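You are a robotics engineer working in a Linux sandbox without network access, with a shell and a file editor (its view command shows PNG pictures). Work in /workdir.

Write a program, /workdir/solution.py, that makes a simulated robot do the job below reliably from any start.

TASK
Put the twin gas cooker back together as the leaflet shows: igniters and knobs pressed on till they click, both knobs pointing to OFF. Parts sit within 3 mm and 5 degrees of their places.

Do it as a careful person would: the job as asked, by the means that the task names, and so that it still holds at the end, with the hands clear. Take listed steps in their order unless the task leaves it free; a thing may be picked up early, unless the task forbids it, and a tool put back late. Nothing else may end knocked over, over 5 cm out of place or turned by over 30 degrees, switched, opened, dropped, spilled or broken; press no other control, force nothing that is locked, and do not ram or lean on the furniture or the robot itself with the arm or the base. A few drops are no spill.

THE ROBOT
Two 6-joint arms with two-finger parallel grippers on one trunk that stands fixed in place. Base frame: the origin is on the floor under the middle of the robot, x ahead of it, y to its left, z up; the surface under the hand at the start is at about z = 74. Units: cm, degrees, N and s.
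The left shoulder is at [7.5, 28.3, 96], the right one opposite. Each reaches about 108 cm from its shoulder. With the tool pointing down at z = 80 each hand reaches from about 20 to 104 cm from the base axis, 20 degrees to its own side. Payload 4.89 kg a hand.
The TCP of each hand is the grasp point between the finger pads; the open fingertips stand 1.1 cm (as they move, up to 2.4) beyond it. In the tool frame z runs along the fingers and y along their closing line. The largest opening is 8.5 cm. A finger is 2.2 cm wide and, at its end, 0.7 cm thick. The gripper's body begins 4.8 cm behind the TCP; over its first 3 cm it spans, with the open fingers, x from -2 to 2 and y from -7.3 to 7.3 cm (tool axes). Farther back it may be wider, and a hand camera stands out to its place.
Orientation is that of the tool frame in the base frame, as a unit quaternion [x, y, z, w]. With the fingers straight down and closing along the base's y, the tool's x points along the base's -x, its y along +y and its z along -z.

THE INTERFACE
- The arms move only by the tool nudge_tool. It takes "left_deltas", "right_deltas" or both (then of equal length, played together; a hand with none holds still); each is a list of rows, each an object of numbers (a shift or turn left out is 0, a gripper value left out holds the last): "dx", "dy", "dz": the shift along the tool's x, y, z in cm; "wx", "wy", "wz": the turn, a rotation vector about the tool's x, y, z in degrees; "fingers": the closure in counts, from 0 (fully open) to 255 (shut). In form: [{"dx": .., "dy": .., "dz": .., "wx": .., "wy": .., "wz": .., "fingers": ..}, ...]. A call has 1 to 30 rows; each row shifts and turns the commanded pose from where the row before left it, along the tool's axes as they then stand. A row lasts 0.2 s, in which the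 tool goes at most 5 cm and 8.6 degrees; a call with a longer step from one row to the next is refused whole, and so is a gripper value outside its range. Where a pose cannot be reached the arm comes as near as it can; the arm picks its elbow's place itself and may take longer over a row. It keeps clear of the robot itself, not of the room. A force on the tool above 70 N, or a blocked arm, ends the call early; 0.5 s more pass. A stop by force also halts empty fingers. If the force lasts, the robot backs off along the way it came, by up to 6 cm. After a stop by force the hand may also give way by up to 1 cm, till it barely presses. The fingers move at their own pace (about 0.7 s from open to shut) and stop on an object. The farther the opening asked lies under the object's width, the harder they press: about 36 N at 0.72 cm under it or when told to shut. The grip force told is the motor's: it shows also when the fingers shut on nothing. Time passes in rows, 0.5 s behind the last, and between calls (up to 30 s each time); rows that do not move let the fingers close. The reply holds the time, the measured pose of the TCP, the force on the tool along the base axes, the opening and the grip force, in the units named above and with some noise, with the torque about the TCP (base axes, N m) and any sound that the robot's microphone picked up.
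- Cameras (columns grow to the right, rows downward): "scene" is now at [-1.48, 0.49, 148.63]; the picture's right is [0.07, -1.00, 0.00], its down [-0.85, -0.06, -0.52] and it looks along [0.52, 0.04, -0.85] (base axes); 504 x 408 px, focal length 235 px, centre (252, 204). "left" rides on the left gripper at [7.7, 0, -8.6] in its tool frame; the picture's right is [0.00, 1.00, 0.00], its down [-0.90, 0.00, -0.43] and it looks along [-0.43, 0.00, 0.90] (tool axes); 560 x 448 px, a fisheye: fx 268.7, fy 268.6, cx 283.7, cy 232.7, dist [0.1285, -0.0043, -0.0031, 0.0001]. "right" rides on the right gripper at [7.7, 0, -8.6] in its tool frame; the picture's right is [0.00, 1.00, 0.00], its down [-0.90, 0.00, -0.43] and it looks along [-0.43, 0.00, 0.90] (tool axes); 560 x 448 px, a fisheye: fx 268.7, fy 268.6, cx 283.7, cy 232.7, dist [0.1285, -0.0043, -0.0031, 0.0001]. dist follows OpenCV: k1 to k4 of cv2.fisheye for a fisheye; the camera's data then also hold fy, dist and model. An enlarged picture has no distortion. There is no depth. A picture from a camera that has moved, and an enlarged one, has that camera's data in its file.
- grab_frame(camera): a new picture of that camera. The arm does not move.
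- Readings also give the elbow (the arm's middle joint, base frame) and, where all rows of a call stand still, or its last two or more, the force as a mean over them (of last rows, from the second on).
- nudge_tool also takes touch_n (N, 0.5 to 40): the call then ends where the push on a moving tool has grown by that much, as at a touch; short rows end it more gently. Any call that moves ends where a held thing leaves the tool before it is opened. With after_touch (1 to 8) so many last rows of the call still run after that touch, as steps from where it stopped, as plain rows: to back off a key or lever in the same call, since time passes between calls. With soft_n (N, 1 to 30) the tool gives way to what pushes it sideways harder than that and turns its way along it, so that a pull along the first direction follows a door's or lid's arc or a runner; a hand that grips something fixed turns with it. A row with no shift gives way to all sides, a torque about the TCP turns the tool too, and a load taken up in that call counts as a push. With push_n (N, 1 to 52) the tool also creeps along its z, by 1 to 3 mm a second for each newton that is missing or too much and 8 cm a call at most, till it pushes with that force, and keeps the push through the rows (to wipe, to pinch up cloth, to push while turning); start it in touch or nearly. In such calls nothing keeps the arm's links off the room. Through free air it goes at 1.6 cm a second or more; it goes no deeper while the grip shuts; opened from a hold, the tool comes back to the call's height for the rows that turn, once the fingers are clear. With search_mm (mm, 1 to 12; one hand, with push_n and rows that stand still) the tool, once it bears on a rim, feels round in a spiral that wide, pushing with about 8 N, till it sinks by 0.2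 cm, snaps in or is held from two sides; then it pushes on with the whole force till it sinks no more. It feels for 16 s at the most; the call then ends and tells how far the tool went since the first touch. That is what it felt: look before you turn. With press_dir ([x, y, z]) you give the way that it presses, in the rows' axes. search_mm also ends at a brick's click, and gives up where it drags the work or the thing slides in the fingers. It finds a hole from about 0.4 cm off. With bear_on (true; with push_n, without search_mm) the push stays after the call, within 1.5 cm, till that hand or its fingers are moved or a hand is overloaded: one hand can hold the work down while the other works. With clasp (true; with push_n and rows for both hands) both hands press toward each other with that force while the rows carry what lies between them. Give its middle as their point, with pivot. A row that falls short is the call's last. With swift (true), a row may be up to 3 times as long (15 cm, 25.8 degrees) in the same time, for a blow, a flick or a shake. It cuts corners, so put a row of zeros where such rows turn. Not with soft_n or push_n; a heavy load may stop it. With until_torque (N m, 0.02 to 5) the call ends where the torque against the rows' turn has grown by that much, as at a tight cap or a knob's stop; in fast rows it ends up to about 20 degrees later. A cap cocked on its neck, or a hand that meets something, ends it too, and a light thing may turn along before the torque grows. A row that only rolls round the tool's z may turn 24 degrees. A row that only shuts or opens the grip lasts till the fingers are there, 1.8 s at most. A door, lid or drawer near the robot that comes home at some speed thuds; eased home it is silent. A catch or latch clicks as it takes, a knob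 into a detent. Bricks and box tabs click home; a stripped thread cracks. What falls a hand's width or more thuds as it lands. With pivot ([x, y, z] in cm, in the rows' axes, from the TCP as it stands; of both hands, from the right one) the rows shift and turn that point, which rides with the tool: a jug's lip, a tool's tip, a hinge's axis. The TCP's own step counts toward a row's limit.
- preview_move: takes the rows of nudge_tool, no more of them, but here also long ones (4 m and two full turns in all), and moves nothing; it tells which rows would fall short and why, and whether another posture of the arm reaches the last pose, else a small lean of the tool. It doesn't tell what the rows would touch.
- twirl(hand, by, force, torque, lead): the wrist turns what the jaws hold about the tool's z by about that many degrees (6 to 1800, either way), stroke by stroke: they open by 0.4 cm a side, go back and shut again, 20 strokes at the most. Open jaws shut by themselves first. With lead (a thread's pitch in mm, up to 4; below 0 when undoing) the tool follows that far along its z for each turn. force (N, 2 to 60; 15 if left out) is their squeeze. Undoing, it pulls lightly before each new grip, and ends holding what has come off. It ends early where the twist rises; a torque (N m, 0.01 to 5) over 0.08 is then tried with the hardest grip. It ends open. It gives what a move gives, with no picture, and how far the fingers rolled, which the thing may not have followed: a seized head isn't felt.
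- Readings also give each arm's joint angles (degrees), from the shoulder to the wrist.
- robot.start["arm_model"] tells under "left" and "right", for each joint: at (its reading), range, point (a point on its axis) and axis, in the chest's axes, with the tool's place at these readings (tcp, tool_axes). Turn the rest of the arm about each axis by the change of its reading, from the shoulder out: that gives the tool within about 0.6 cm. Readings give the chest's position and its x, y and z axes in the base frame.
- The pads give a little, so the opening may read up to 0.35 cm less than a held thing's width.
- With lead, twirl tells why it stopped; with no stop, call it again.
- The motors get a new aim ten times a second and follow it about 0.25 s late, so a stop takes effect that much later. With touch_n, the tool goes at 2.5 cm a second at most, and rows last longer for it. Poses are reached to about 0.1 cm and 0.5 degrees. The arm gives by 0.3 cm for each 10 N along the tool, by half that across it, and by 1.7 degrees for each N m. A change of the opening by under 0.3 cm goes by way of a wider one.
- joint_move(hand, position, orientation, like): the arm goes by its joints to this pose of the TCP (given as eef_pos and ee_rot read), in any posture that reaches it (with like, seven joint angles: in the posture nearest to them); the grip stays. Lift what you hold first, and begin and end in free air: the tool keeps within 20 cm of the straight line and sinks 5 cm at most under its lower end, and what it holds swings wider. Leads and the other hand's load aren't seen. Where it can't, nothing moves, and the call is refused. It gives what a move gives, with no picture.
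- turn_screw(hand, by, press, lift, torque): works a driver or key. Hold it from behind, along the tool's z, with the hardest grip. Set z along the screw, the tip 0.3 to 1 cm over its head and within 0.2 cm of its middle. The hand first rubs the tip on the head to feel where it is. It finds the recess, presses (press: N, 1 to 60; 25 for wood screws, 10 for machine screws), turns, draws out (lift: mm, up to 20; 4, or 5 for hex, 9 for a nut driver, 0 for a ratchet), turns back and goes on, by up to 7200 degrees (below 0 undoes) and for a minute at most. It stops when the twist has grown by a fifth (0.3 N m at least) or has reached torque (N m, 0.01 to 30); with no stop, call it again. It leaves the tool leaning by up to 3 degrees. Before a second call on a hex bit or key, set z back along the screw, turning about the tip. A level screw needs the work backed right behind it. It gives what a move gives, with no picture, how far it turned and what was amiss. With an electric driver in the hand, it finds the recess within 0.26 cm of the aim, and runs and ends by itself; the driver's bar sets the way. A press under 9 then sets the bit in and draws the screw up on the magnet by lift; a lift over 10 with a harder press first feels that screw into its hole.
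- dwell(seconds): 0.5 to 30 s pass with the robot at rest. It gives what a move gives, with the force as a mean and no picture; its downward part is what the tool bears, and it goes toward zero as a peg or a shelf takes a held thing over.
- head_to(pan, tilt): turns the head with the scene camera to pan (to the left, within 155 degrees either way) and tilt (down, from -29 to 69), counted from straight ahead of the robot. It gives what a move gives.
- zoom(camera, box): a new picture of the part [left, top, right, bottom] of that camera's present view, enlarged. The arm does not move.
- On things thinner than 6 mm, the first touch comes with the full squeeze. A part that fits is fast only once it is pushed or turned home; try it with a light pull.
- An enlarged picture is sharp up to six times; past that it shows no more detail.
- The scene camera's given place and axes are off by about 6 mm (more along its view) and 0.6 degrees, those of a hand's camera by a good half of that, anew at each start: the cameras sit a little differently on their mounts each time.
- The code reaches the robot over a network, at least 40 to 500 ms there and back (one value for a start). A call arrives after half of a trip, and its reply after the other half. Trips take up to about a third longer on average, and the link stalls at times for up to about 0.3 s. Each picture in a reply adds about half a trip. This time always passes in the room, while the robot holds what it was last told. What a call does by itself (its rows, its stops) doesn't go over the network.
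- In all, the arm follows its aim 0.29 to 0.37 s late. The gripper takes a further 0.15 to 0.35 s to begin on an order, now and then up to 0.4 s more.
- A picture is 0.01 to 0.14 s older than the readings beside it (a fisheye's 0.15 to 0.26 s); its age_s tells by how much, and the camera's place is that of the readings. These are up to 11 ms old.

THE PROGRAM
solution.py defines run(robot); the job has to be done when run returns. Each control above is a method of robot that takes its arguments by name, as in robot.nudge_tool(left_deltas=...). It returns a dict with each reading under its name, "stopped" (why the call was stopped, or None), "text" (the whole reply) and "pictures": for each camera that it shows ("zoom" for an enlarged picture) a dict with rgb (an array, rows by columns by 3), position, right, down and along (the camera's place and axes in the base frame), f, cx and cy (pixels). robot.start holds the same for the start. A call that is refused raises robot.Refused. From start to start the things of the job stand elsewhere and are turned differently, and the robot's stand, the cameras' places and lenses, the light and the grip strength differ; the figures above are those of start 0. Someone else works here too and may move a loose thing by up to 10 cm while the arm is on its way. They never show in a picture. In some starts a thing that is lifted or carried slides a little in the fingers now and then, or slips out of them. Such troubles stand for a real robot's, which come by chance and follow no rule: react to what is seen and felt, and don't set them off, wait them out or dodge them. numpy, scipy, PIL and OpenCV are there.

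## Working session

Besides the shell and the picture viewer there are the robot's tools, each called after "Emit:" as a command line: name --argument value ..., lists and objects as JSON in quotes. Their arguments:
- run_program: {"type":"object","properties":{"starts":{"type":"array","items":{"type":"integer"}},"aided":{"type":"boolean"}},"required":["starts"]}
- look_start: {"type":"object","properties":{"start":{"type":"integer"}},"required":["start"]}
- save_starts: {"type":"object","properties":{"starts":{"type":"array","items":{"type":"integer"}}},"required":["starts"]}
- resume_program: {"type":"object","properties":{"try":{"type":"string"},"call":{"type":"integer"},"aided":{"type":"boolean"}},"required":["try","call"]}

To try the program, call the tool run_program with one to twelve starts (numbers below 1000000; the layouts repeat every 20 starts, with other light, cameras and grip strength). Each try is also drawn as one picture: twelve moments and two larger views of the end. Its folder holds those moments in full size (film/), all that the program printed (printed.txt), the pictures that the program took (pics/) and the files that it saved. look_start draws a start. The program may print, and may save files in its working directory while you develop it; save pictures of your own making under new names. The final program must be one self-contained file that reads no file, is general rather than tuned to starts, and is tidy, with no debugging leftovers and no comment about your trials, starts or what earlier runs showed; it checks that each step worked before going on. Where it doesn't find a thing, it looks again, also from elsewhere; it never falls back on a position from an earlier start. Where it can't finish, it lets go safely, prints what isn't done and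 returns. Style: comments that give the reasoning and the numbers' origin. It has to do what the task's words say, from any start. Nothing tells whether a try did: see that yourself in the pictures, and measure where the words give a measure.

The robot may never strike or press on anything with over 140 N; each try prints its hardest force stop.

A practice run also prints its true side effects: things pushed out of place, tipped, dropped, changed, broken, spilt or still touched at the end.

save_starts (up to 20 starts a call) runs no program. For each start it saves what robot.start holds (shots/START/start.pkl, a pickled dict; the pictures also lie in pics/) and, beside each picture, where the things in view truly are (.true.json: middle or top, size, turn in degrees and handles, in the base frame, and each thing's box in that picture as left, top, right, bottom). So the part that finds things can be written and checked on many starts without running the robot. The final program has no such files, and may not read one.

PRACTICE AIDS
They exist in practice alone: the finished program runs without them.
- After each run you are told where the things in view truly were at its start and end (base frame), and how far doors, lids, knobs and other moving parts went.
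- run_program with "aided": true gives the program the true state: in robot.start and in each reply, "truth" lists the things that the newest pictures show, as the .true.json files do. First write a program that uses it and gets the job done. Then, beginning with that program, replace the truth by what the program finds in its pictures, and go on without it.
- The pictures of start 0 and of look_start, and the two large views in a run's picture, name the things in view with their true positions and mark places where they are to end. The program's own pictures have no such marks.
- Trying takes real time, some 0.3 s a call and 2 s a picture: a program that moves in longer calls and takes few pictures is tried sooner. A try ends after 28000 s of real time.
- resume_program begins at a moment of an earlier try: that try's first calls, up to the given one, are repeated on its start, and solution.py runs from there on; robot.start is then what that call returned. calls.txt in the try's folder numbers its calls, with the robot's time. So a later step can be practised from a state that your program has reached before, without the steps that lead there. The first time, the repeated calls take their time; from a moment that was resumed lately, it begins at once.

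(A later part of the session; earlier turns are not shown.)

```bash
cd /workdir && cat build.sh && wc -l src/* dev/*.py && ls runs | tail -20
```

```text
#!/bin/bash
# build.sh [dev]
cd /workdir
if [ "$1" = dev ]; then cat src/s?_*.py dev/devlog.py > solution.py; else cat src/s?_*.py | grep -v '#DEV' > solution.py; fi
python3 -m pyflakes solution.py 2>/dev/null; python3 -c "import ast;ast.parse(open('solution.py').read())"; wc -l solution.py
   204 src/s1_geo.py
    91 src/s2_things.py
   187 src/s3_see.py
   161 src/s4_arm.py
   147 src/s5_world.py
   434 src/s6_job.py
   123 dev/arm.py
    42 dev/ba1.py
    49 dev/ba2.py
    43 dev/devlog.py
    30 dev/e1.py
    43 dev/e2.py
    26 dev/e3.py
    45 dev/e4.py
    17 dev/e5.py
    22 dev/e6.py
     9 dev/ed.py
   138 dev/eng.py
    21 dev/exp1.py
    68 dev/fit.py
    25 dev/g1.py
   191 dev/job0.py
    58 dev/lib0.py
   109 dev/mock.py
    12 dev/mont.py
   478 dev/old_solution.py
    29 dev/parts0.py
    18 dev/t1.py
    14 dev/t10.py
    14 dev/t11.py
    20 dev/t12.py
    20 dev/t13.py
    15 dev/t14.py
    22 dev/t15.py
    14 dev/t16.py
    12 dev/t17.py
    21 dev/t18.py
    12 dev/t19.py
     7 dev/t2.py
    11 dev/t20.py
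     3 dev/t21.py
     6 dev/t22.py
    20 dev/t23.py
    35 dev/t3.py
    10 dev/t4.py
    45 dev/t5.py
    16 dev/t6.py
     8 dev/t7.py
    16 dev/t8.py
     9 dev/t9.py
    45 dev/tune.py
    35 dev/u2.py
    36 dev/ut.py
    23 dev/vis0.py
  3309 total
013_start219
014_start301
014_start306
015_start301
015_start306
015_start314
015_start317
016_start322
016_start323
016_start324
016_start325
016_start327
016_start328
016_start329
016_start330
016_start331
016_start332
016_start333
016_start337
017_start327
```

```bash
cd /workdir && cat src/s1_geo.py src/s2_things.py
```

```text
"""Puts the twin gas cooker together in the leaflet's order.

Everything is found by laying the outlines of simple shapes over the pictures. The hand cameras
are first set right on the cooker's jets and spindles. Then each part is looked at closely,
picked up, looked at again in the fingers, lowered till it touches, pushed home and checked.
Lengths are in cm, angles in degrees and forces in N.
"""
import re
from collections import Counter
from contextlib import suppress
from dataclasses import dataclass
from itertools import islice, product

import cv2
import numpy as np
from scipy.spatial.transform import Rotation

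# ---------------------------------------------------------------- poses

UP = np.array([0.0, 0.0, 1.0])
DOWN = np.diag([-1.0, 1.0, -1.0])  # the tool with its fingers down, closing along the base's y


def turn(x=0.0, y=0.0, z=0.0):
    return Rotation.from_rotvec([x, y, z], degrees=True).as_matrix()


def rotvec(R):
    return Rotation.from_matrix(R).as_rotvec(degrees=True)


def unit(v):
    return v / np.maximum(np.linalg.norm(v, axis=-1, keepdims=True), 1e-9)


def wrap(angle):
    return (angle + 180) % 360 - 180


def heading(R):
    """The turn of a tool or part about the vertical, read from its y axis."""
    return np.degrees(np.arctan2(-R[0, 1], R[1, 1]))


def tilt(R):
    """The angle between a part's axis and the vertical."""
    return np.degrees(np.arccos(np.clip(R[2, 2], -1, 1)))


def circle(radius, z=0.0, count=12):
    a = np.arange(count) * 2 * np.pi / count
    return np.c_[radius * np.cos(a), radius * np.sin(a), np.full(count, z)]


def grid(step, *reach):
    """Shifts a step apart, up to the given reach either way along x, y and, if given, z."""
    axes = [step * np.arange(-round(r / step), round(r / step) + 1) for r in (*reach, 0)[:3]]
    return np.stack(np.meshgrid(*axes), -1).reshape(-1, 3)


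class Pose:
    """A frame. Called on points it maps them out of itself, and a @ b chains two frames."""

    def __init__(self, p=(0, 0, 0), R=None):
        self.p = np.array(p, float)
        self.R = np.eye(3) if R is None else R

    def __matmul__(self, other):
        return Pose(self(other.p), self.R @ other.R)

    def __call__(self, points):
        return np.asarray(points) @ self.R.T + self.p

    def inv(self):
        return Pose(-self.p @ self.R, self.R.T)

    def raised(self, dz):
        return Pose(self.p + dz * UP, self.R)

    def turned(self, x=0.0, y=0.0, z=0.0, about=(0, 0, 0)):
        """Turned about one of its own points and its own axes."""
        R = turn(x, y, z)
        return self @ Pose(about - R @ about, R)

    def changed(self, change, about=(0, 0, 0)):
        """Shifted by the first three numbers and turned by the last three, in its own axes."""
        return (self @ Pose(change[:3])).turned(*change[3:], about=about)


def blend(a, b, t):
    """The pose a fraction t of the way from a to b."""
    return Pose(a.p + t * (b.p - a.p), a.R @ turn(*t * rotvec(a.R.T @ b.R)))


def apart(a, b):
    """The distance between two poses, seen from above."""
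    return np.linalg.norm((a.p - b.p)[:2])


# ---------------------------------------------------------------- the hand

# The hand camera's place and axes in the tool frame, from the robot's description.
LENS = Pose([7.68, 0, -8.56], turn(y=-25.5) @ turn(z=90))


def tip_depth(width):
    """How far the fingertips stand beyond the TCP: they swing on links 5.7 cm long, from 1.1 cm
    when open to 2.4 cm when shut."""
    return 1.1 + 0.942 * (np.sqrt(5.7 ** 2 - (width / 2 - 0.5) ** 2) - 4.3)


def gripper_boxes(width):
    """What the fingers, their links and the palm hide from the hand's own camera."""
    tip, gap = tip_depth(width), width / 2
    half = [((-1.15, gap + 0.02, tip - 4), (1.15, gap + 0.85, tip + 0.05)),
            ((-1.15, gap + 0.02, tip - 4), (1.15, gap + 1.5, tip - 0.6)),
            ((-2, gap - 0.1, -8), (2, gap + 3, tip - 3.6)),
            ((-2, 0, -8), (2, 7.3, tip - 5.8))]
    return np.array(half + [((a[0], -b[1], a[2]), (b[0], -a[1], b[2])) for a, b in half])


def hand_points(width):
    """Points on the outside of the hand, in the tool frame, to keep clear of other things."""
    tip, gap = tip_depth(width), width / 2
    finger = [(x, gap + y, tip - z) for x in (-1.1, 0, 1.1)
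              for y, z in ((0, 0), (0.8, 0), (1.4, 1), (1.5, 2.5))]
    links = [(x, y, z) for x in (-2, 0, 2)
             for y, z in ((gap + 1, tip - 4), (gap + 3, tip - 4), (6.3 + gap / 4, -6))]
    camera = [(x, y, z) for x in (-6, 6.3, 8.2, 10) for y in (0, 1.6) for z in (-8.2, -11.5)]
    half = np.array(finger + links + camera)
    wrist = [circle(r, z) for r, z in ((3.8, -4.8), (4, -12), (6, -20))]
    return np.vstack([half, half * (1, -1, 1), *wrist])


# ---------------------------------------------------------------- shapes


def behind_boxes(points, eye, boxes):
    """Which points have one of the boxes (low corner, high corner) between them and the eye."""
    ray = eye - points + 1e-9
    ends = (boxes[:, :, None] - points) / ray
    enter, leave = ends.min(1).max(-1), ends.max(1).min(-1)
    return (np.maximum(enter, 0) < np.minimum(leave, 1)).any(0)


class Shape:
    """A thing in its own frame. Its bulk is made of upright tubes (x, y, inner radius, outer
    radius, low z, high z) and boxes; its edges are level rims (x, y, radius, z) and straight
    lines. The spots are points of it that have the named colour."""

    def __init__(self, tubes=(), rims=(), lines=(), boxes=(), colour=None, spots=None):
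        self.tubes, self.rims, self.lines = tubes, rims, list(lines)
        self.boxes = np.reshape(boxes, (-1, 2, 3))
        self.colour, self.spots = colour, spots

    def hides(self, points, eye):
        x, y, inner, outer, low, high = np.reshape(self.tubes, (-1, 6)).T[..., None]
        skin = 0.06  # so that a rim isn't hidden by the tube that it lies on
        x, y, z = points[:, 0] - x, points[:, 1] - y, points[:, 2]
        dx, dy, dz = (eye - points + 1e-9).T
        ends = (low + skin - z) / dz, (high - skin - z) / dz
        enter, leave = np.maximum(np.minimum(*ends), 0), np.minimum(np.maximum(*ends), 1)
        nearest = np.clip(-(x * dx + y * dy) / (dx * dx + dy * dy), enter, leave)
        r = [np.hypot(x + t * dx, y + t * dy) for t in (nearest, enter, leave)]
        hit = (enter < leave) & (r[0] < outer - skin) & (np.maximum(r[1], r[2]) > inner + skin)
        return hit.any(0) | behind_boxes(points, eye, self.boxes)

    def distance(self, points):
        """From the bulk to the nearest of the points."""
        gaps = [np.linalg.norm(points - np.clip(points, *box), axis=1) for box in self.boxes]
        for x, y, inner, outer, low, high in self.tubes:
            r, z = np.hypot(points[:, 0] - x, points[:, 1] - y), points[:, 2]
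            gaps.append(np.hypot(r - np.clip(r, inner, outer), z - np.clip(z, low, high)))
        return np.min(gaps)

    def surface(self):
        """Points on the bulk's corners, about 1 cm apart."""
        rims = [circle(outer, z, max(12, int(6 * outer))) + (x, y, 0)
                for x, y, _, outer, *heights in self.tubes for z in heights]
        corners = [np.stack(np.meshgrid(*box.T), -1).reshape(-1, 3) for box in self.boxes]
        return np.vstack(rims + corners)

    def outline(self, eye, spacing):
        """Points on the edges that the eye sees, and the edges' directions there."""
        points, along, lines = [], [], list(self.lines)
        for x, y, r, z in self.rims:
            around = circle(1, 0, int(np.clip(2 * np.pi * r / spacing, 16, 96)))
            points.append((x, y, z) + r * around)
            along.append(around[:, [1, 0, 2]] * (-1, 1, 0))
        for x, y, _, r, *heights in self.tubes:  # a tube's sides show where sight grazes them
            far, bearing = np.hypot(eye[0] - x, eye[1] - y), np.arctan2(eye[1] - y, eye[0] - x)
            if far > 1.2 * r:
                for a in bearing + np.array([1, -1]) * np.arccos(r / far):
                    lines.append([(x + r * np.cos(a), y + r * np.sin(a), z) for z in heights])
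        for a, b in np.reshape(lines, (-1, 2, 3)):
            sight = unit(eye - a)
            count = int(min(np.linalg.norm(b - a - (b - a) @ sight * sight) / spacing, 24))
            points.append(a + (np.arange(count)[:, None] + 0.5) / max(count, 1) * (b - a))
            along.append(np.tile(unit(b - a), (count, 1)))
        points, along = np.vstack(points), np.vstack(along)
        seen = ~self.hides(points, eye)
        return points[seen], along[seen]


# ---------------------------------------------------------------- the cooker and its parts
# All sizes were measured in close pictures and by touch. A part's frame has its origin in the
# middle of its foot. The cooker's lies on its top between the jets, with x toward its back.


def lathe(tubes, rims, **more):
    return Shape([(0, 0, *tube) for tube in tubes], [(0, 0, *rim) for rim in rims], **more)


def twice(items):
    """The tubes or rims of the left burner, together with those of the right."""
    return [(x, side * y, *rest) for x, y, *rest in items for side in (1, -1)]


def oblong(x0, x1, y, z0, z1=None):
    """The four sides of an oblong that spans from -y to y and may slope from z0 to z1."""
    z1 = z0 if z1 is None else z1
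    corners = [(x0, -y, z0), (x1, -y, z1), (x1, y, z1), (x0, y, z0)]
    return list(zip(corners, corners[1:] + corners[:1]))


# Jets, igniter pins, and spindles with their dark collars: each has one plain outline.
MARKS = Shape(twice([(0, 9, 0, 0.85, 0, 1.3), (0, 4.7, 0, 0.23, 0, 0.85),
                     (-11.3, 9, 0, 0.28, 0, 0.95)]),
              twice([(0, 9, 0.85, 1.3), (0, 9, 0.85, 0), (-11.3, 9, 0.7, 0.1)]))
# The whole cooker adds the raised ring round each burner and the top's bevelled border.
COOKER = Shape(MARKS.tubes + twice([(0, 9, 5.79, 6.12, 0, 0.6)]),
               MARKS.rims + twice([(0, 9, 5.79, 0.6), (0, 9, 6.11, 0.6), (0, 9, 5.77, 0.04),
                                   (0, 9, 6.32, 0.03)]),
               oblong(-14.85, 8.85, 17.85, 0), [((-15, -18, -5), (9, 18, -0.2))])
COOKER_HEIGHT = 5.0
# The leaflet leans back from its front foot, where its frame lies.
LEAFLET_FACE = Shape(lines=oblong(0, 15, 21, 0, 26.5))
LEAFLET = Shape(boxes=[((1.67 * k, -21, 0), (19.3, 21, 3.3 * (k + 1))) for k in range(8)])


@dataclass(eq=False)
class Kind:
    name: str
    shape: Shape
    radius: float
    height: float
    seat: tuple  # of the left one, in the cooker's frame
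    lead: float  # how far above its seat it first meets what guides it
    grip: float  # the width between the pads
    tips: float  # the fingertips' height over its foot
    wall: float = 0.0  # too wide for the fingers, it is pinched by its wall at this radius
    clicks: bool = False


IGNITER = Kind(
    'spark igniter',
    lathe([(0, 0.74, 0, 0.95), (0, 0.6, 0.95, 2.4), (0, 0.1, 2.6, 3.1)],
          [(0.73, 0.04), (0.74, 0.95), (0.6, 2.4), (0.42, 2.63)],
          colour='grey', spots=circle(0.35, 2.3)),
    radius=0.75, height=3.1, seat=(0, 4.7, 0), lead=0.9, grip=1.5, tips=0.5, clicks=True)
BASE = Kind(
    'burner base',
    lathe([(0.93, 2.58, 0, 1.79), (0.93, 1.4, 1.79, 2.43)],
          [(2.58, 0), (2.58, 1.79), (1.49, 1.83), (1.37, 2.43), (0.93, 2.43)],
          colour='pale', spots=circle(2, 1.7)),
    radius=2.6, height=2.4, seat=(0, 9, 0), lead=1.4, grip=5.2, tips=0.5)
RING = Kind(
    'flame ring',
    lathe([(1.53, 2.38, 0, 1.08), (1.53, 1.88, 1.08, 1.73)],
          [(2.38, 0.05), (2.38, 1.08), (1.99, 1.13), (1.87, 1.73), (1.53, 1.73)],
          colour='brass', spots=np.vstack([circle(r, 1.1) for r in (1.6, 1.95, 2.3)])),
    radius=2.4, height=1.7, seat=(0, 9, 1.8), lead=0.6, grip=4.8, tips=0.2)
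CAP = Kind(
    'burner cap',
    lathe([(0, 2.68, 0, 0.95)], [(2.7, 0.05), (2.66, 0.95)], colour='dark', spots=circle(1.8, 0.9)),
    radius=2.7, height=1.15, seat=(0, 9, 2.9), lead=0.6, grip=5.4, tips=0.15)
GUARD = Kind(  # bare steel that mirrors the table, so it has no colour of its own
    'wind guard',
    lathe([(6.45, 6.6, 0, 5.2)], [(6.44, 5.2), (6.61, 5.22), (6.6, 0.03), (6.44, 0.03)],
          colour='not dark', spots=circle(4.5, 2)),
    radius=6.6, height=5.2, seat=(0, 9, 0), lead=0.6, grip=0.3, tips=3.0, wall=6.55)
PAN = Kind(
    'crepe pan',
    lathe([(7.61, 7.97, 0.7, 2.5), (0, 7.97, 0.7, 1.25), (0, 6.3, 0, 0.7)],
          [(7.97, 2.5), (7.61, 2.5)], colour='dark', spots=circle(5, 1.25)),
    radius=8.0, height=2.5, seat=(0, 9, 4.5), lead=0.7, grip=0.5, tips=1.3, wall=7.78)
KNOB = Kind(  # held by its bar, whose white stripe lies along x and so points to OFF when seated
    'gas knob',
    lathe([(0, 1.7, 0, 0.85), (0, 1.53, 0.85, 1.22)], [(1.7, 0.05), (1.7, 0.85), (1.53, 1.22)],
          lines=oblong(-1.45, 1.45, 0.45, 2.55) + oblong(0.3, 1.4, 0.14, 2.6),
          boxes=[((-1.4, -0.4, 1.2), (1.4, 0.4, 2.5))], colour='red', spots=circle(1.2, 0.9)),
    radius=1.7, height=2.6, seat=(-11.3, 9, 0.2), lead=0.75, grip=1.0, tips=1.4, clicks=True)
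ORDER = [IGNITER, BASE, RING, CAP, GUARD, PAN, KNOB]  # the leaflet's
```

```bash
cd /workdir && cat src/s3_see.py src/s4_arm.py
```

```text
# ---------------------------------------------------------------- pictures


class View:
    """A picture with its camera's pose and, for a hand camera, the hand's pose and opening."""

    def __init__(self, picture, camera, tool=None, width=None):
        self.rgb = picture['rgb'].astype(np.float32)
        self.camera, self.tool, self.width = camera, tool, width
        self.f = np.array([picture['f'], picture.get('fy', picture['f'])])
        self.centre = np.array([picture['cx'], picture['cy']]) - 0.5  # counted from pixel middles
        self.dist = picture.get('dist')
        self.zoom = max(1.0, (self.f[0] / 270) ** 0.5)  # edges are wider in an enlarged picture
        self.gradients = {}
        # Shares of the three channels hardly change with the light. The green table's red lies 0.1
        # of their sum under its green (0.04 in glare), that of steel and black paint 0.02 over it.
        red, green, blue = np.moveaxis(self.rgb, -1, 0)
        total = red + green + blue + 15
        self.redness, yellow = (red - green) / total, (green - blue) / total
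        table = self.redness < -0.03
        grey = (self.redness > -0.045) & (self.redness < 0.09) & (yellow < 0.1)
        light = total / np.median(total[table] if table.any() else total)
        masks = {'table': table, 'not dark': table | (light > 1),
                 'grey': grey, 'pale': grey & (light > 0.8), 'dark': grey & (light < 1),
                 'brass': (self.redness > -0.02) & (yellow > 0.06),
                 'red': (self.redness > 0.1) & (yellow < 0.13)}
        self.colours = {name: mask.astype(np.float32) for name, mask in masks.items()}

    def pixels(self, q):
        """Where points, given in the camera's frame, lie in the picture."""
        if self.dist is None:
            return q[..., :2] / np.maximum(q[..., 2:], 1e-3) * self.f + self.centre
        r = np.hypot(q[..., 0], q[..., 1]) + 1e-9
        angle = np.arctan2(r, q[..., 2])
        bent = angle * np.polyval([*self.dist[::-1], 1], angle * angle)
        return q[..., :2] * (bent / r)[..., None] * self.f + self.centre

    def project(self, points):
        return self.pixels(self.camera.inv()(points))

    def shows(self, points, others=()):
        """Which points are in the picture and hidden by neither the hand nor the other things."""
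        px = self.project(points)
        seen = np.all((px > 2) & (px < np.array(self.rgb.shape[1::-1]) - 3), -1)
        if self.tool is not None:
            back = self.tool.inv()
            seen &= ~behind_boxes(back(points), back(self.camera.p), gripper_boxes(self.width))
        for shape, pose in others:
            back = pose.inv()
            seen &= ~shape.hides(back(points), back(self.camera.p))
        return seen

    def outline(self, shape, pose, others=()):
        """The shape's edge points that show here, three pixels apart, with their directions (both
        in its own frame), and what share of its outline that is."""
        eye = pose.inv()(self.camera.p)
        points, along = shape.outline(eye, 3 * np.linalg.norm(eye) / self.f[0])
        seen = self.shows(pose(points), others)
        return points[seen], along[seen], seen.sum() / max(len(seen), 1)

    def coloured(self, colour, points):
        """The share of the points (along the last axis but one) that have the colour."""
        return sample(self.colours[colour], self.project(points)).mean((-1, -2))

    def edge(self, px, normal, blur):
        """The squared gradient at the pixels: what runs across an edge with that normal less what
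        runs along it, and all of it. The root of the brightness evens out light and shade."""
        if blur not in self.gradients:
            image = cv2.GaussianBlur(np.sqrt(self.rgb + 4), (0, 0), blur)
            x, y = (cv2.Sobel(image, cv2.CV_32F, *way, scale=1 / 8) for way in ((1, 0), (0, 1)))
            self.gradients[blur] = np.dstack([g.sum(2) for g in (x * x - y * y, 2 * x * y,
                                                                 x * x + y * y)])
        a, b, total = np.moveaxis(sample(self.gradients[blur], px), -1, 0)
        x, y = np.moveaxis(normal, -1, 0)
        return a * (x * x - y * y) + b * 2 * x * y, total

    def nearest_edges(self, px, normal, reach):
        """How far along its normal each pixel's edge lies, within reach, and how steep it is."""
        steps = np.arange(-reach - 0.5, reach + 0.51, 0.5)
        across, _ = self.edge(px[:, None] + steps[:, None] * normal[:, None], normal[:, None],
                              0.7 * self.zoom)
        steep = np.sqrt(np.maximum(across, 0))
        before, here, after = steep[:, :-2], steep[:, 1:-1], steep[:, 2:]
        worth = (here >= before) * (here > after) * here * np.exp(-1.4 * (steps[1:-1] / reach) ** 2)
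        best = np.arange(len(px)), worth.argmax(1)
        a, b, c = before[best], here[best], after[best]
        fraction = 0.25 * (a - c) / np.minimum(a - 2 * b + c, -1e-9)  # the top of a parabola
        found = worth[best] > 0
        return (steps[1:-1][best[1]] + fraction) * found, b * found


def sample(image, px):
    """The image's channels at the pixels. OpenCV wants these laid out as a picture."""
    flat = px.reshape(-1, 2).astype(np.float32)
    block = np.resize(flat, (-(-len(flat) // 256), 256, 2))
    out = cv2.remap(image, block, None, cv2.INTER_LINEAR, borderMode=cv2.BORDER_REPLICATE)
    return out.reshape(block.size // 2, -1)[:len(flat)].reshape(*px.shape[:-1], -1)


def normals(px, ahead):
    return unit(ahead - px)[..., ::-1] * (-1, 1)


def likeness(shape, pose, views, shifts=np.zeros((1, 3)), others=(), blur=1.0):
    """How well the views show the shape at the pose, for each shift of it: 1 if all of its outline
    lies on edges that run its way, about 0 by chance. Near views count most."""
    total, weights, most = np.zeros(len(shifts)), 1e-9, 0
    for view in views:
        points, along, share = view.outline(shape, pose, others)
        if len(points) < 8:
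            continue
        some = np.linspace(0, len(points) - 1, min(len(points), 120)).astype(int)
        points, ahead = pose(points[some]), pose(points[some] + 0.01 * along[some])
        normal = normals(view.project(points), view.project(ahead))
        across, steep = view.edge(view.project(points + shifts[:, None]), normal, blur * view.zoom)
        grain = 0.004 / (blur * view.zoom) ** 2  # fainter gradients are the camera's noise
        score = (across / (steep + grain)).mean(1)
        if shape.colour:  # glare and shade may take the colour out of most spots
            spots = pose(shape.spots)
            spots = spots[view.shows(spots, others)]
            if len(spots):
                score *= np.minimum(3 * view.coloured(shape.colour, spots + shifts[:, None]), 1)
        weight = share / np.sum((view.camera.p - pose.p) ** 2)
        total, weights, most = total + weight * score, weights + weight, max(most, share)
    return total / weights * min(2.5 * most, 1)


def search(shape, poses, views, shifts, others=(), blur=1.0):
    """Each of the poses at its best shift, with its likeness; the best come first."""
    found = []
    for pose in poses:
        scores = likeness(shape, pose, views, shifts, others, blur)
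        found.append((scores.max(), Pose(pose.p + shifts[scores.argmax()], pose.R)))
    return sorted(found, key=lambda item: -item[0])


def refine(shape, pose, views, spread, others=(), about=(0, 0, 0), reaches=(4, 3, 2, 1.5)):
    """Draws the outline onto the nearest edges by least squares, within ever fewer pixels.

    `spread` says how far the pose may be off along and about its own axes; six more numbers say
    the same of the camera on its mount. Returns the better pose and the mount's error."""
    spread = np.r_[spread, np.zeros(12 - len(spread))]
    free, change = np.flatnonzero(spread), np.zeros(12)
    stiffness = spread[free] ** -2.0

    def project(view, change, points):
        camera = view.camera.changed(change[6:])
        return view.pixels((camera.inv() @ pose.changed(change[:6], about))(points))

    for reach in reaches:
        slopes, gaps, trust = [np.zeros((0, len(free)))], [[]], [[]]
        for view in views:
            points, along, _ = view.outline(shape, pose.changed(change[:6], about), others)
            if len(points):
                px = project(view, change, points)
                normal = normals(px, project(view, change, points + 0.01 * along))
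                gap, steep = view.nearest_edges(px, normal, reach * view.zoom)
                moved = [project(view, change + 0.01 * np.eye(12)[i], points) - px for i in free]
                slopes.append((100 * np.array(moved) * normal).sum(-1).T / view.zoom)
                gaps.append(gap / view.zoom)
                trust.append(steep ** 2 / (steep ** 2 + (0.12 / view.zoom) ** 2))
        slopes, gaps, trust = np.vstack(slopes), np.concatenate(gaps), np.concatenate(trust)
        step = np.zeros(len(free))
        for scale in reach * np.array([0.6, 0.4, 0.3, 0.3]):  # stray edges lose their say
            # Neighbouring points err together, so each counts as if good to two pixels only.
            weight = trust / (1 + ((gaps - slopes @ step) / scale) ** 2) ** 2 / 4
            step = np.linalg.solve((slopes.T * weight) @ slopes + np.diag(stiffness),
                                   (slopes.T * weight) @ gaps - stiffness * change[free])
        change[free] += step
    return pose.changed(change[:6], about), change[6:]


def settle(kind, pose, views, spread, others=(), about=(0, 0, 0)):
    """The exact pose of a part that is known to within a few pixels, with its likeness."""
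    if kind is KNOB:
        turns = [pose.turned(z=angle) for angle in range(-90, 90, 10)]
        pose = search(kind.shape, turns, views, grid(0.15, 0.3, 0.3), others)[0][1]
        ends = [(x, 0, 2.6) for x in (0.5, 0.85, 1.2)]
        lead = [sample(view.redness, view.project(end(ends))).mean()
                for view in views for end in (pose, pose.turned(z=180))]
        if sum(lead[::2]) > sum(lead[1::2]):  # the pointer is at the whiter end of the bar
            pose = pose.turned(z=180)
        spread = (*spread[:5], 5)
    pose, _ = refine(kind.shape, pose, views, spread, others, about)
    return likeness(kind.shape, pose, views, others=others)[0], pose


# ---------------------------------------------------------------- the arms


class Setback(Exception):
    """A step went wrong in a way that looking again may mend."""


class Arm:
    """An arm with its hand and camera. `held` is the kind of part in the fingers, if any, and
    `grasp` is that part's pose in the tool frame."""

    def __init__(self, robot, name):
        self.robot, self.name, self.reply = robot, name, robot.start
        self.aim, self.landings = self.tool, 1  # the commanded pose, and how well it is known
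        self.held, self.grasp = None, Pose()
        self.clicked = False
        self.strength = 0.0  # the grip force
        self.mount = np.zeros(6)  # how far the camera sits off its given place
        self.fisheye = View(robot.start['pictures'][name], Pose())
        model = robot.start['arm_model'][name]
        self.base = np.array(model['point'][0][:2]) + robot.start['chest position'][:2]
        self.side = np.sign(self.base[1])
        # The wrist stands this far to one side of the plane in which the arm bends.
        self.offset = (np.array(model['tcp']) - model['point'][0]) @ model['axis'][1]

    def reading(self, key):
        return self.reply[f'{self.name}_{key}']

    @property
    def tool(self):
        return Pose(self.reading('eef_pos'), Rotation.from_quat(self.reading('ee_rot')).as_matrix())

    @property
    def width(self):
        return self.reading('width')

    @property
    def load(self):
        """The pose of what is held, or the tool's own if the hand is empty."""
        return self.tool @ self.grasp

    def call(self, control, **arguments):
        """Uses a control and listens: a catch snaps as it takes, and pops if it comes undone."""
        reply = control(**arguments)
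        for sound in re.findall(r'\b(snap|pop)\b', reply['text']):
            self.clicked = sound == 'snap'
        return reply

    def look(self, at=None):
        """A picture from the hand; given a point, one enlarged three times round it."""
        camera = (self.tool @ LENS).changed(self.mount)
        if at is None:
            reply = self.call(self.robot.grab_frame, camera=self.name)
        else:
            size = np.array(self.fisheye.rgb.shape[1::-1])
            x, y = map(int, np.clip(self.fisheye.pixels(camera.inv()(at)), 90, size - 90))
            box = [x - 90, y - 90, x + 90, y + 90]
            reply = self.call(self.robot.zoom, camera=self.name, box=box)
        picture = reply['pictures'][self.name if at is None else 'zoom']
        dev_picture(self, picture, reply)  #DEV
        return View(picture, camera, self.tool, self.width)

    def look_at(self, kind, pose):
        """The wide parts fill the plain picture; the small ones are enlarged."""
        return self.look(None if kind.wall else pose([0, 0, kind.height / 2]))

    def azimuth(self, p):
        d = p[:2] - self.base
        aside = np.arcsin(np.clip(self.offset / np.linalg.norm(d), -1, 1))
        return np.degrees(np.arctan2(d[1], d[0]) - aside)

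    def roll(self, tool):
        """The last joint's angle at a tool pose; it has 175 degrees either way."""
        return wrap(heading(tool.R) - self.azimuth(tool.p))

    def stretch(self, tool):
        """How far the wrist, 14.2 cm behind the TCP, is from the arm's base."""
        return np.linalg.norm(tool([0, 0, -14.2])[:2] - self.base)

    def reaches(self, tool):
        """A quick test: the folded and the stretched arm's reach, less a margin."""
        return 28.5 < self.stretch(tool) < 89 and abs(self.roll(tool)) < 168

    def can_follow(self, tools):
        """The robot's own test, which also knows its body and the other arm."""
        rows = self.rows(self.path(tools, Pose(), 1000, 60))
        return 'fall short' not in self.robot.preview_move(**{f'{self.name}_deltas': rows})['text']

    def rows(self, poses):
        steps = [a.inv() @ b for a, b in zip([self.aim] + poses, poses)]
        return [dict(zip(('dx', 'dy', 'dz', 'wx', 'wy', 'wz'), map(float, [*s.p, *rotvec(s.R)])))
                for s in steps]

    def path(self, goals, grasp, pace, twist=8.4):
        """Tool poses, at most `pace` cm and `twist` degrees apart, that take the frame `grasp`
        through the goals on straight lines."""
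        poses, a = [], self.aim
        for goal in goals:
            b = goal @ grasp.inv()
            # The wrist has to turn the way that keeps it off its stop, which may be the longer one.
            spin = self.roll(b) + self.azimuth(b.p) - self.roll(a) - self.azimuth(a.p)
            start, end = a @ grasp, Pose(goal.p, turn(z=-spin) @ goal.R)
            angle = abs(spin) + np.linalg.norm(rotvec(start.R.T @ end.R))
            length = np.linalg.norm(end.p - start.p) + np.radians(angle) * np.linalg.norm(grasp.p)
            # Easing in and out makes the middle rows 1.4 times as long as the mean.
            count = int(np.ceil(1.4 * max(length / pace, angle / twist, 0.01)))
            for t in np.arange(1, count + 1) / count:
                t -= 0.06 * np.sin(2 * np.pi * t)
                frame = blend(start, end, t)
                poses.append(Pose(frame.p, turn(z=spin * t) @ frame.R) @ grasp.inv())
            a = b
        return poses

    def send(self, rows, **options):
        """Plays rows; tells whether they all ran."""
        self.reply = self.call(self.robot.nudge_tool, **{f'{self.name}_deltas': rows}, **options)
        dev_call(self, options)  #DEV
        whole = not self.reply['stopped'] and 'out of reach' not in self.reply['text']
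        if not whole or 'push_n' in options or 'soft_n' in options:
            self.aim, self.landings = self.tool, 0
        if self.held and self.width < max(self.held.grip - 0.6, 0.1):
            name, self.held, self.grasp = self.held.name, None, Pose()
            raise Setback(f'the {name} slipped out of the fingers')
        return whole

    def move(self, *goals, pace=4.8, opening=None, **options):
        """Takes the load through the goals; tells whether it got there."""
        poses = self.path(goals, self.grasp, pace)
        poses += poses[-1:] * 2  # at rest for a moment, since a picture is up to 0.26 s old
        for first in range(0, len(poses), 30):
            some = poses[first:first + 30]
            rows = self.rows(some)
            if opening is not None and first == 0:
                rows[0]['fingers'] = closure(opening)
            if not self.send(rows, **options):
                return False
            self.aim = some[-1]
        # Rows add to the commanded pose, which no reading shows. Each move lands about 0.5 mm
        # from it, at random, so a running mean of the landings knows it better than the last one.
        self.landings = min(self.landings + 1, 4)
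        self.aim = blend(self.aim, self.tool, 1 / self.landings)
        return True

    def set_fingers(self, opening):
        self.send([{'fingers': closure(opening)}])

    def press(self, force, rows=4, **options):
        """Pushes straight down."""
        self.send([{'dz': 0.0}] * rows, push_n=force, press_dir=[-float(c) for c in self.tool.R[2]],
                  **options)

    def let_go(self, opening):
        self.held, self.grasp = None, Pose()
        self.set_fingers(opening)


def closure(width):
    """The closure for an opening: 255 counts span the 8.5 cm."""
    return int(np.clip(round(255 - 30 * width), 0, 255))
```

```bash
cd /workdir && cat src/s5_world.py
```

```text
# ---------------------------------------------------------------- what stands on the table

SURE = 0.45  # a thing's likeness is 0.6 to 0.95 in its true place; clutter seldom reaches this


@dataclass(eq=False)
class Part:
    kind: Kind
    pose: Pose


class World:
    """Where the cooker, the leaflet and the loose parts are, and which seats are filled. A seat
    is a kind and a side: 1 for the left burner and -1 for the right."""

    def __init__(self, cooker, leaflet):
        self.cooker, self.leaflet = cooker, leaflet
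        self.loose, self.seated = [], []
        self.refuted = []  # what looked like a part from afar, but not from near
        self.views = []  # of the last survey

    @property
    def table(self):
        return self.cooker.p[2] - COOKER_HEIGHT

    def seat(self, kind, side):
        return self.cooker @ Pose(np.multiply(kind.seat, (1, side, 1)))

    def empty_seats(self):
        return [(kind, side) for kind in ORDER for side in (-1, 1)
                if (kind, side) not in self.seated]

    def in_seat(self, pose, kind, side, slack=0.3):
        """Within the task's 3 mm and 5 degrees."""
        off = self.seat(kind, side).inv() @ pose
        return (np.hypot(*off.p[:2]) < slack and abs(off.p[2]) < 0.3 and tilt(off.R) < 4
                and (kind is not KNOB or abs(heading(off.R)) < 5))

    def fixtures(self, but=None):
        """The leaflet, the cooker and the seated parts, each as a shape and a pose."""
        return [(LEAFLET, self.leaflet), (COOKER, self.cooker)] + [
            (seat[0].shape, self.seat(*seat)) for seat in self.seated if seat != but]

    def things(self, but=None):
        return self.fixtures() + [(p.kind.shape, p.pose) for p in self.loose if p is not but]

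    def clearance(self, points, but=None):
        return min(shape.distance(pose.inv()(points)) for shape, pose in self.things(but))

    def follow_cooker(self, views, others=()):
        """The cooker stands loose, so it is sought again wherever it seems to have left."""
        tubes = [(kind.seat[0], side * kind.seat[1], *tube[2:4], *np.add(tube[4:], kind.seat[2]))
                 for kind, side in self.seated for tube in kind.shape.tubes]
        body = Shape(COOKER.tubes + tubes, COOKER.rims, COOKER.lines, COOKER.boxes)
        before = likeness(body, self.cooker, views, others=others)[0]
        angles, shifts, blur = ((-1, 0, 1), grid(0.12, 0.6, 0.6), 1) if before > 0.6 else (
            range(-16, 17, 2), grid(0.4, 12, 12), 2)
        turned = [self.cooker.turned(z=angle) for angle in angles]
        pose = search(body, turned, views, shifts, others, blur)[0][1]
        pose, _ = refine(body, pose, views, (0.5, 0.5, 0, 0, 0, 1.5), others)
        after = likeness(body, pose, views, others=others)[0]
        shift = np.linalg.norm(pose(circle(11)) - self.cooker(circle(11)), axis=1).max()
        dev(f'cooker {before:.2f} -> {after:.2f} shift {shift:.2f}')  #DEV
        if shift > 0.2 and after > max(before + 0.12, 0.6):  # else the first measure is better
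            self.cooker = pose
            dev(f'COOKER MOVED {shift:.2f}', True)  #DEV

    def locate(self, kind, pose, views, reach, others):
        """A part within reach of the pose, seen from near: its likeness and its pose. One picture
        tells height and tilt poorly, so these are only changed if that fits clearly better."""
        shifts = grid(0.1, reach, reach)
        pose = search(kind.shape, [pose], views, shifts, others, 1.5)[0][1]
        as_it_was = settle(kind, pose, views, (0.3, 0.3, 0, 0, 0), others)
        cocked = [pose.turned(*angle * way[:2], about=kind.radius * way[[1, 0, 2]] * (1, -1, 0))
                  for way in circle(1, count=8) for angle in (3, 6, 10)]  # raised on one side
        pose = search(kind.shape, [pose, *cocked], views, grid(0.1, 0.4, 0.4), others, 1.5)[0][1]
        freely = settle(kind, pose, views, (0.3, 0.3, 0.2, 3, 3), others)
        return freely if freely[0] > as_it_was[0] + 0.08 else as_it_was

    def check_seats(self, views):
        """Takes back each seat whose part, lying open to view, isn't right in it any more."""
        for kind, side in self.seated[::-1]:
            above = ORDER[ORDER.index(kind) + 1:-1] if kind is not IGNITER else [GUARD]
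            if any((other, side) in self.seated for other in above):
                continue
            score, pose = self.locate(kind, self.seat(kind, side), views, 0.3,
                                      self.fixtures(but=(kind, side)))
            dev(f'seat {kind.name} {side} {score:.2f} {(self.seat(kind, side).inv() @ pose).p.round(2)} {tilt(pose.R):.1f}')  #DEV
            if score < 0.3 or not self.in_seat(pose, kind, side):
                dev(f'UNSEATED {kind.name} {side} {score:.2f} {(self.seat(kind, side).inv() @ pose).p.round(2)} {tilt(pose.R):.1f}', True)  #DEV
                self.seated.remove((kind, side))

    def green(self, points, views):
        """The largest share of the points that one of the views shows as bare table."""
        shown = [(view, view.shows(points, self.fixtures()[:2])) for view in views]
        return max((view.coloured('table', points[seen]) * seen.mean()
                    for view, seen in shown if seen.any()), default=0)

    def find_parts(self, views):
        """Searches the table, square by square, for the parts that aren't seated."""
        self.loose, self.views = [], views
        squares = [Pose(p + (self.cooker.p[0] - 5, self.cooker.p[1], self.table))
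                   for p in grid(5, 40, 75)]
        squares = [pose for pose in squares if self.green(pose(circle(10)), views) > 0.2]
        # Those with a colour of their own come first, as the plainer ones also fit over them.
        for kind in (KNOB, RING, PAN, CAP, BASE, GUARD, IGNITER):
            wanted = [seat for seat in self.empty_seats() if seat[0] is kind]
            if not wanted:
                continue
            others = self.fixtures()[:2]
            rough = [search(kind.shape, [pose], nearest(views, pose), grid(0.35, 2.5, 2.5), others,
                            1.2)[0] for pose in squares]
            rough = [pose for _, pose in sorted(rough, key=lambda item: -item[0])
                     if self.has_room(Part(kind, pose))][:10]
            found = [settle(kind, pose, nearest(views, pose), (0.5, 0.5, 0, 0, 0), others)
                     for pose in rough]
            for score, pose in sorted(found, key=lambda item: -item[0]):
                part = Part(kind, pose)
                if (wanted and score > SURE and self.has_room(part)
                        and self.green(pose(circle(kind.radius + 1.2)), views) > 0.3):
                    self.loose.append(part)
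                    wanted.pop()
                    dev(f'found {kind.name} {score:.2f} {pose.p.round(1)}')  #DEV

    def has_room(self, part):
        """Two things can't be in one place, and a refuted sighting isn't believed again."""
        return (all(apart(part.pose, p.pose) > 0.8 * (part.kind.radius + p.kind.radius)
                    for p in self.loose)
                and all(p.kind is not part.kind or apart(part.pose, p.pose) > 1
                        for p in self.refuted))

    def free_spots(self, part):
        """Places of bare table to which the part can go in a straight line, the nearest first."""
        body = part.kind.shape.surface() + 0.3 * UP
        for shift in sorted(grid(3, 24, 24), key=np.linalg.norm)[1:]:
            spot = Pose((*part.pose.p[:2], self.table) + shift)
            way = np.vstack([blend(part.pose, spot, t)(body) for t in np.linspace(0.1, 1, 12)])
            rim = spot(circle(part.kind.radius + 2, count=24))
            if (self.clearance(way, part) > 0.5 and self.clearance(rim, part) > 1
                    and self.green(rim, self.views) > 0.6):
                yield spot


def nearest(views, pose):
    return sorted(views, key=lambda view: apart(view.camera, pose))[:2]
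```

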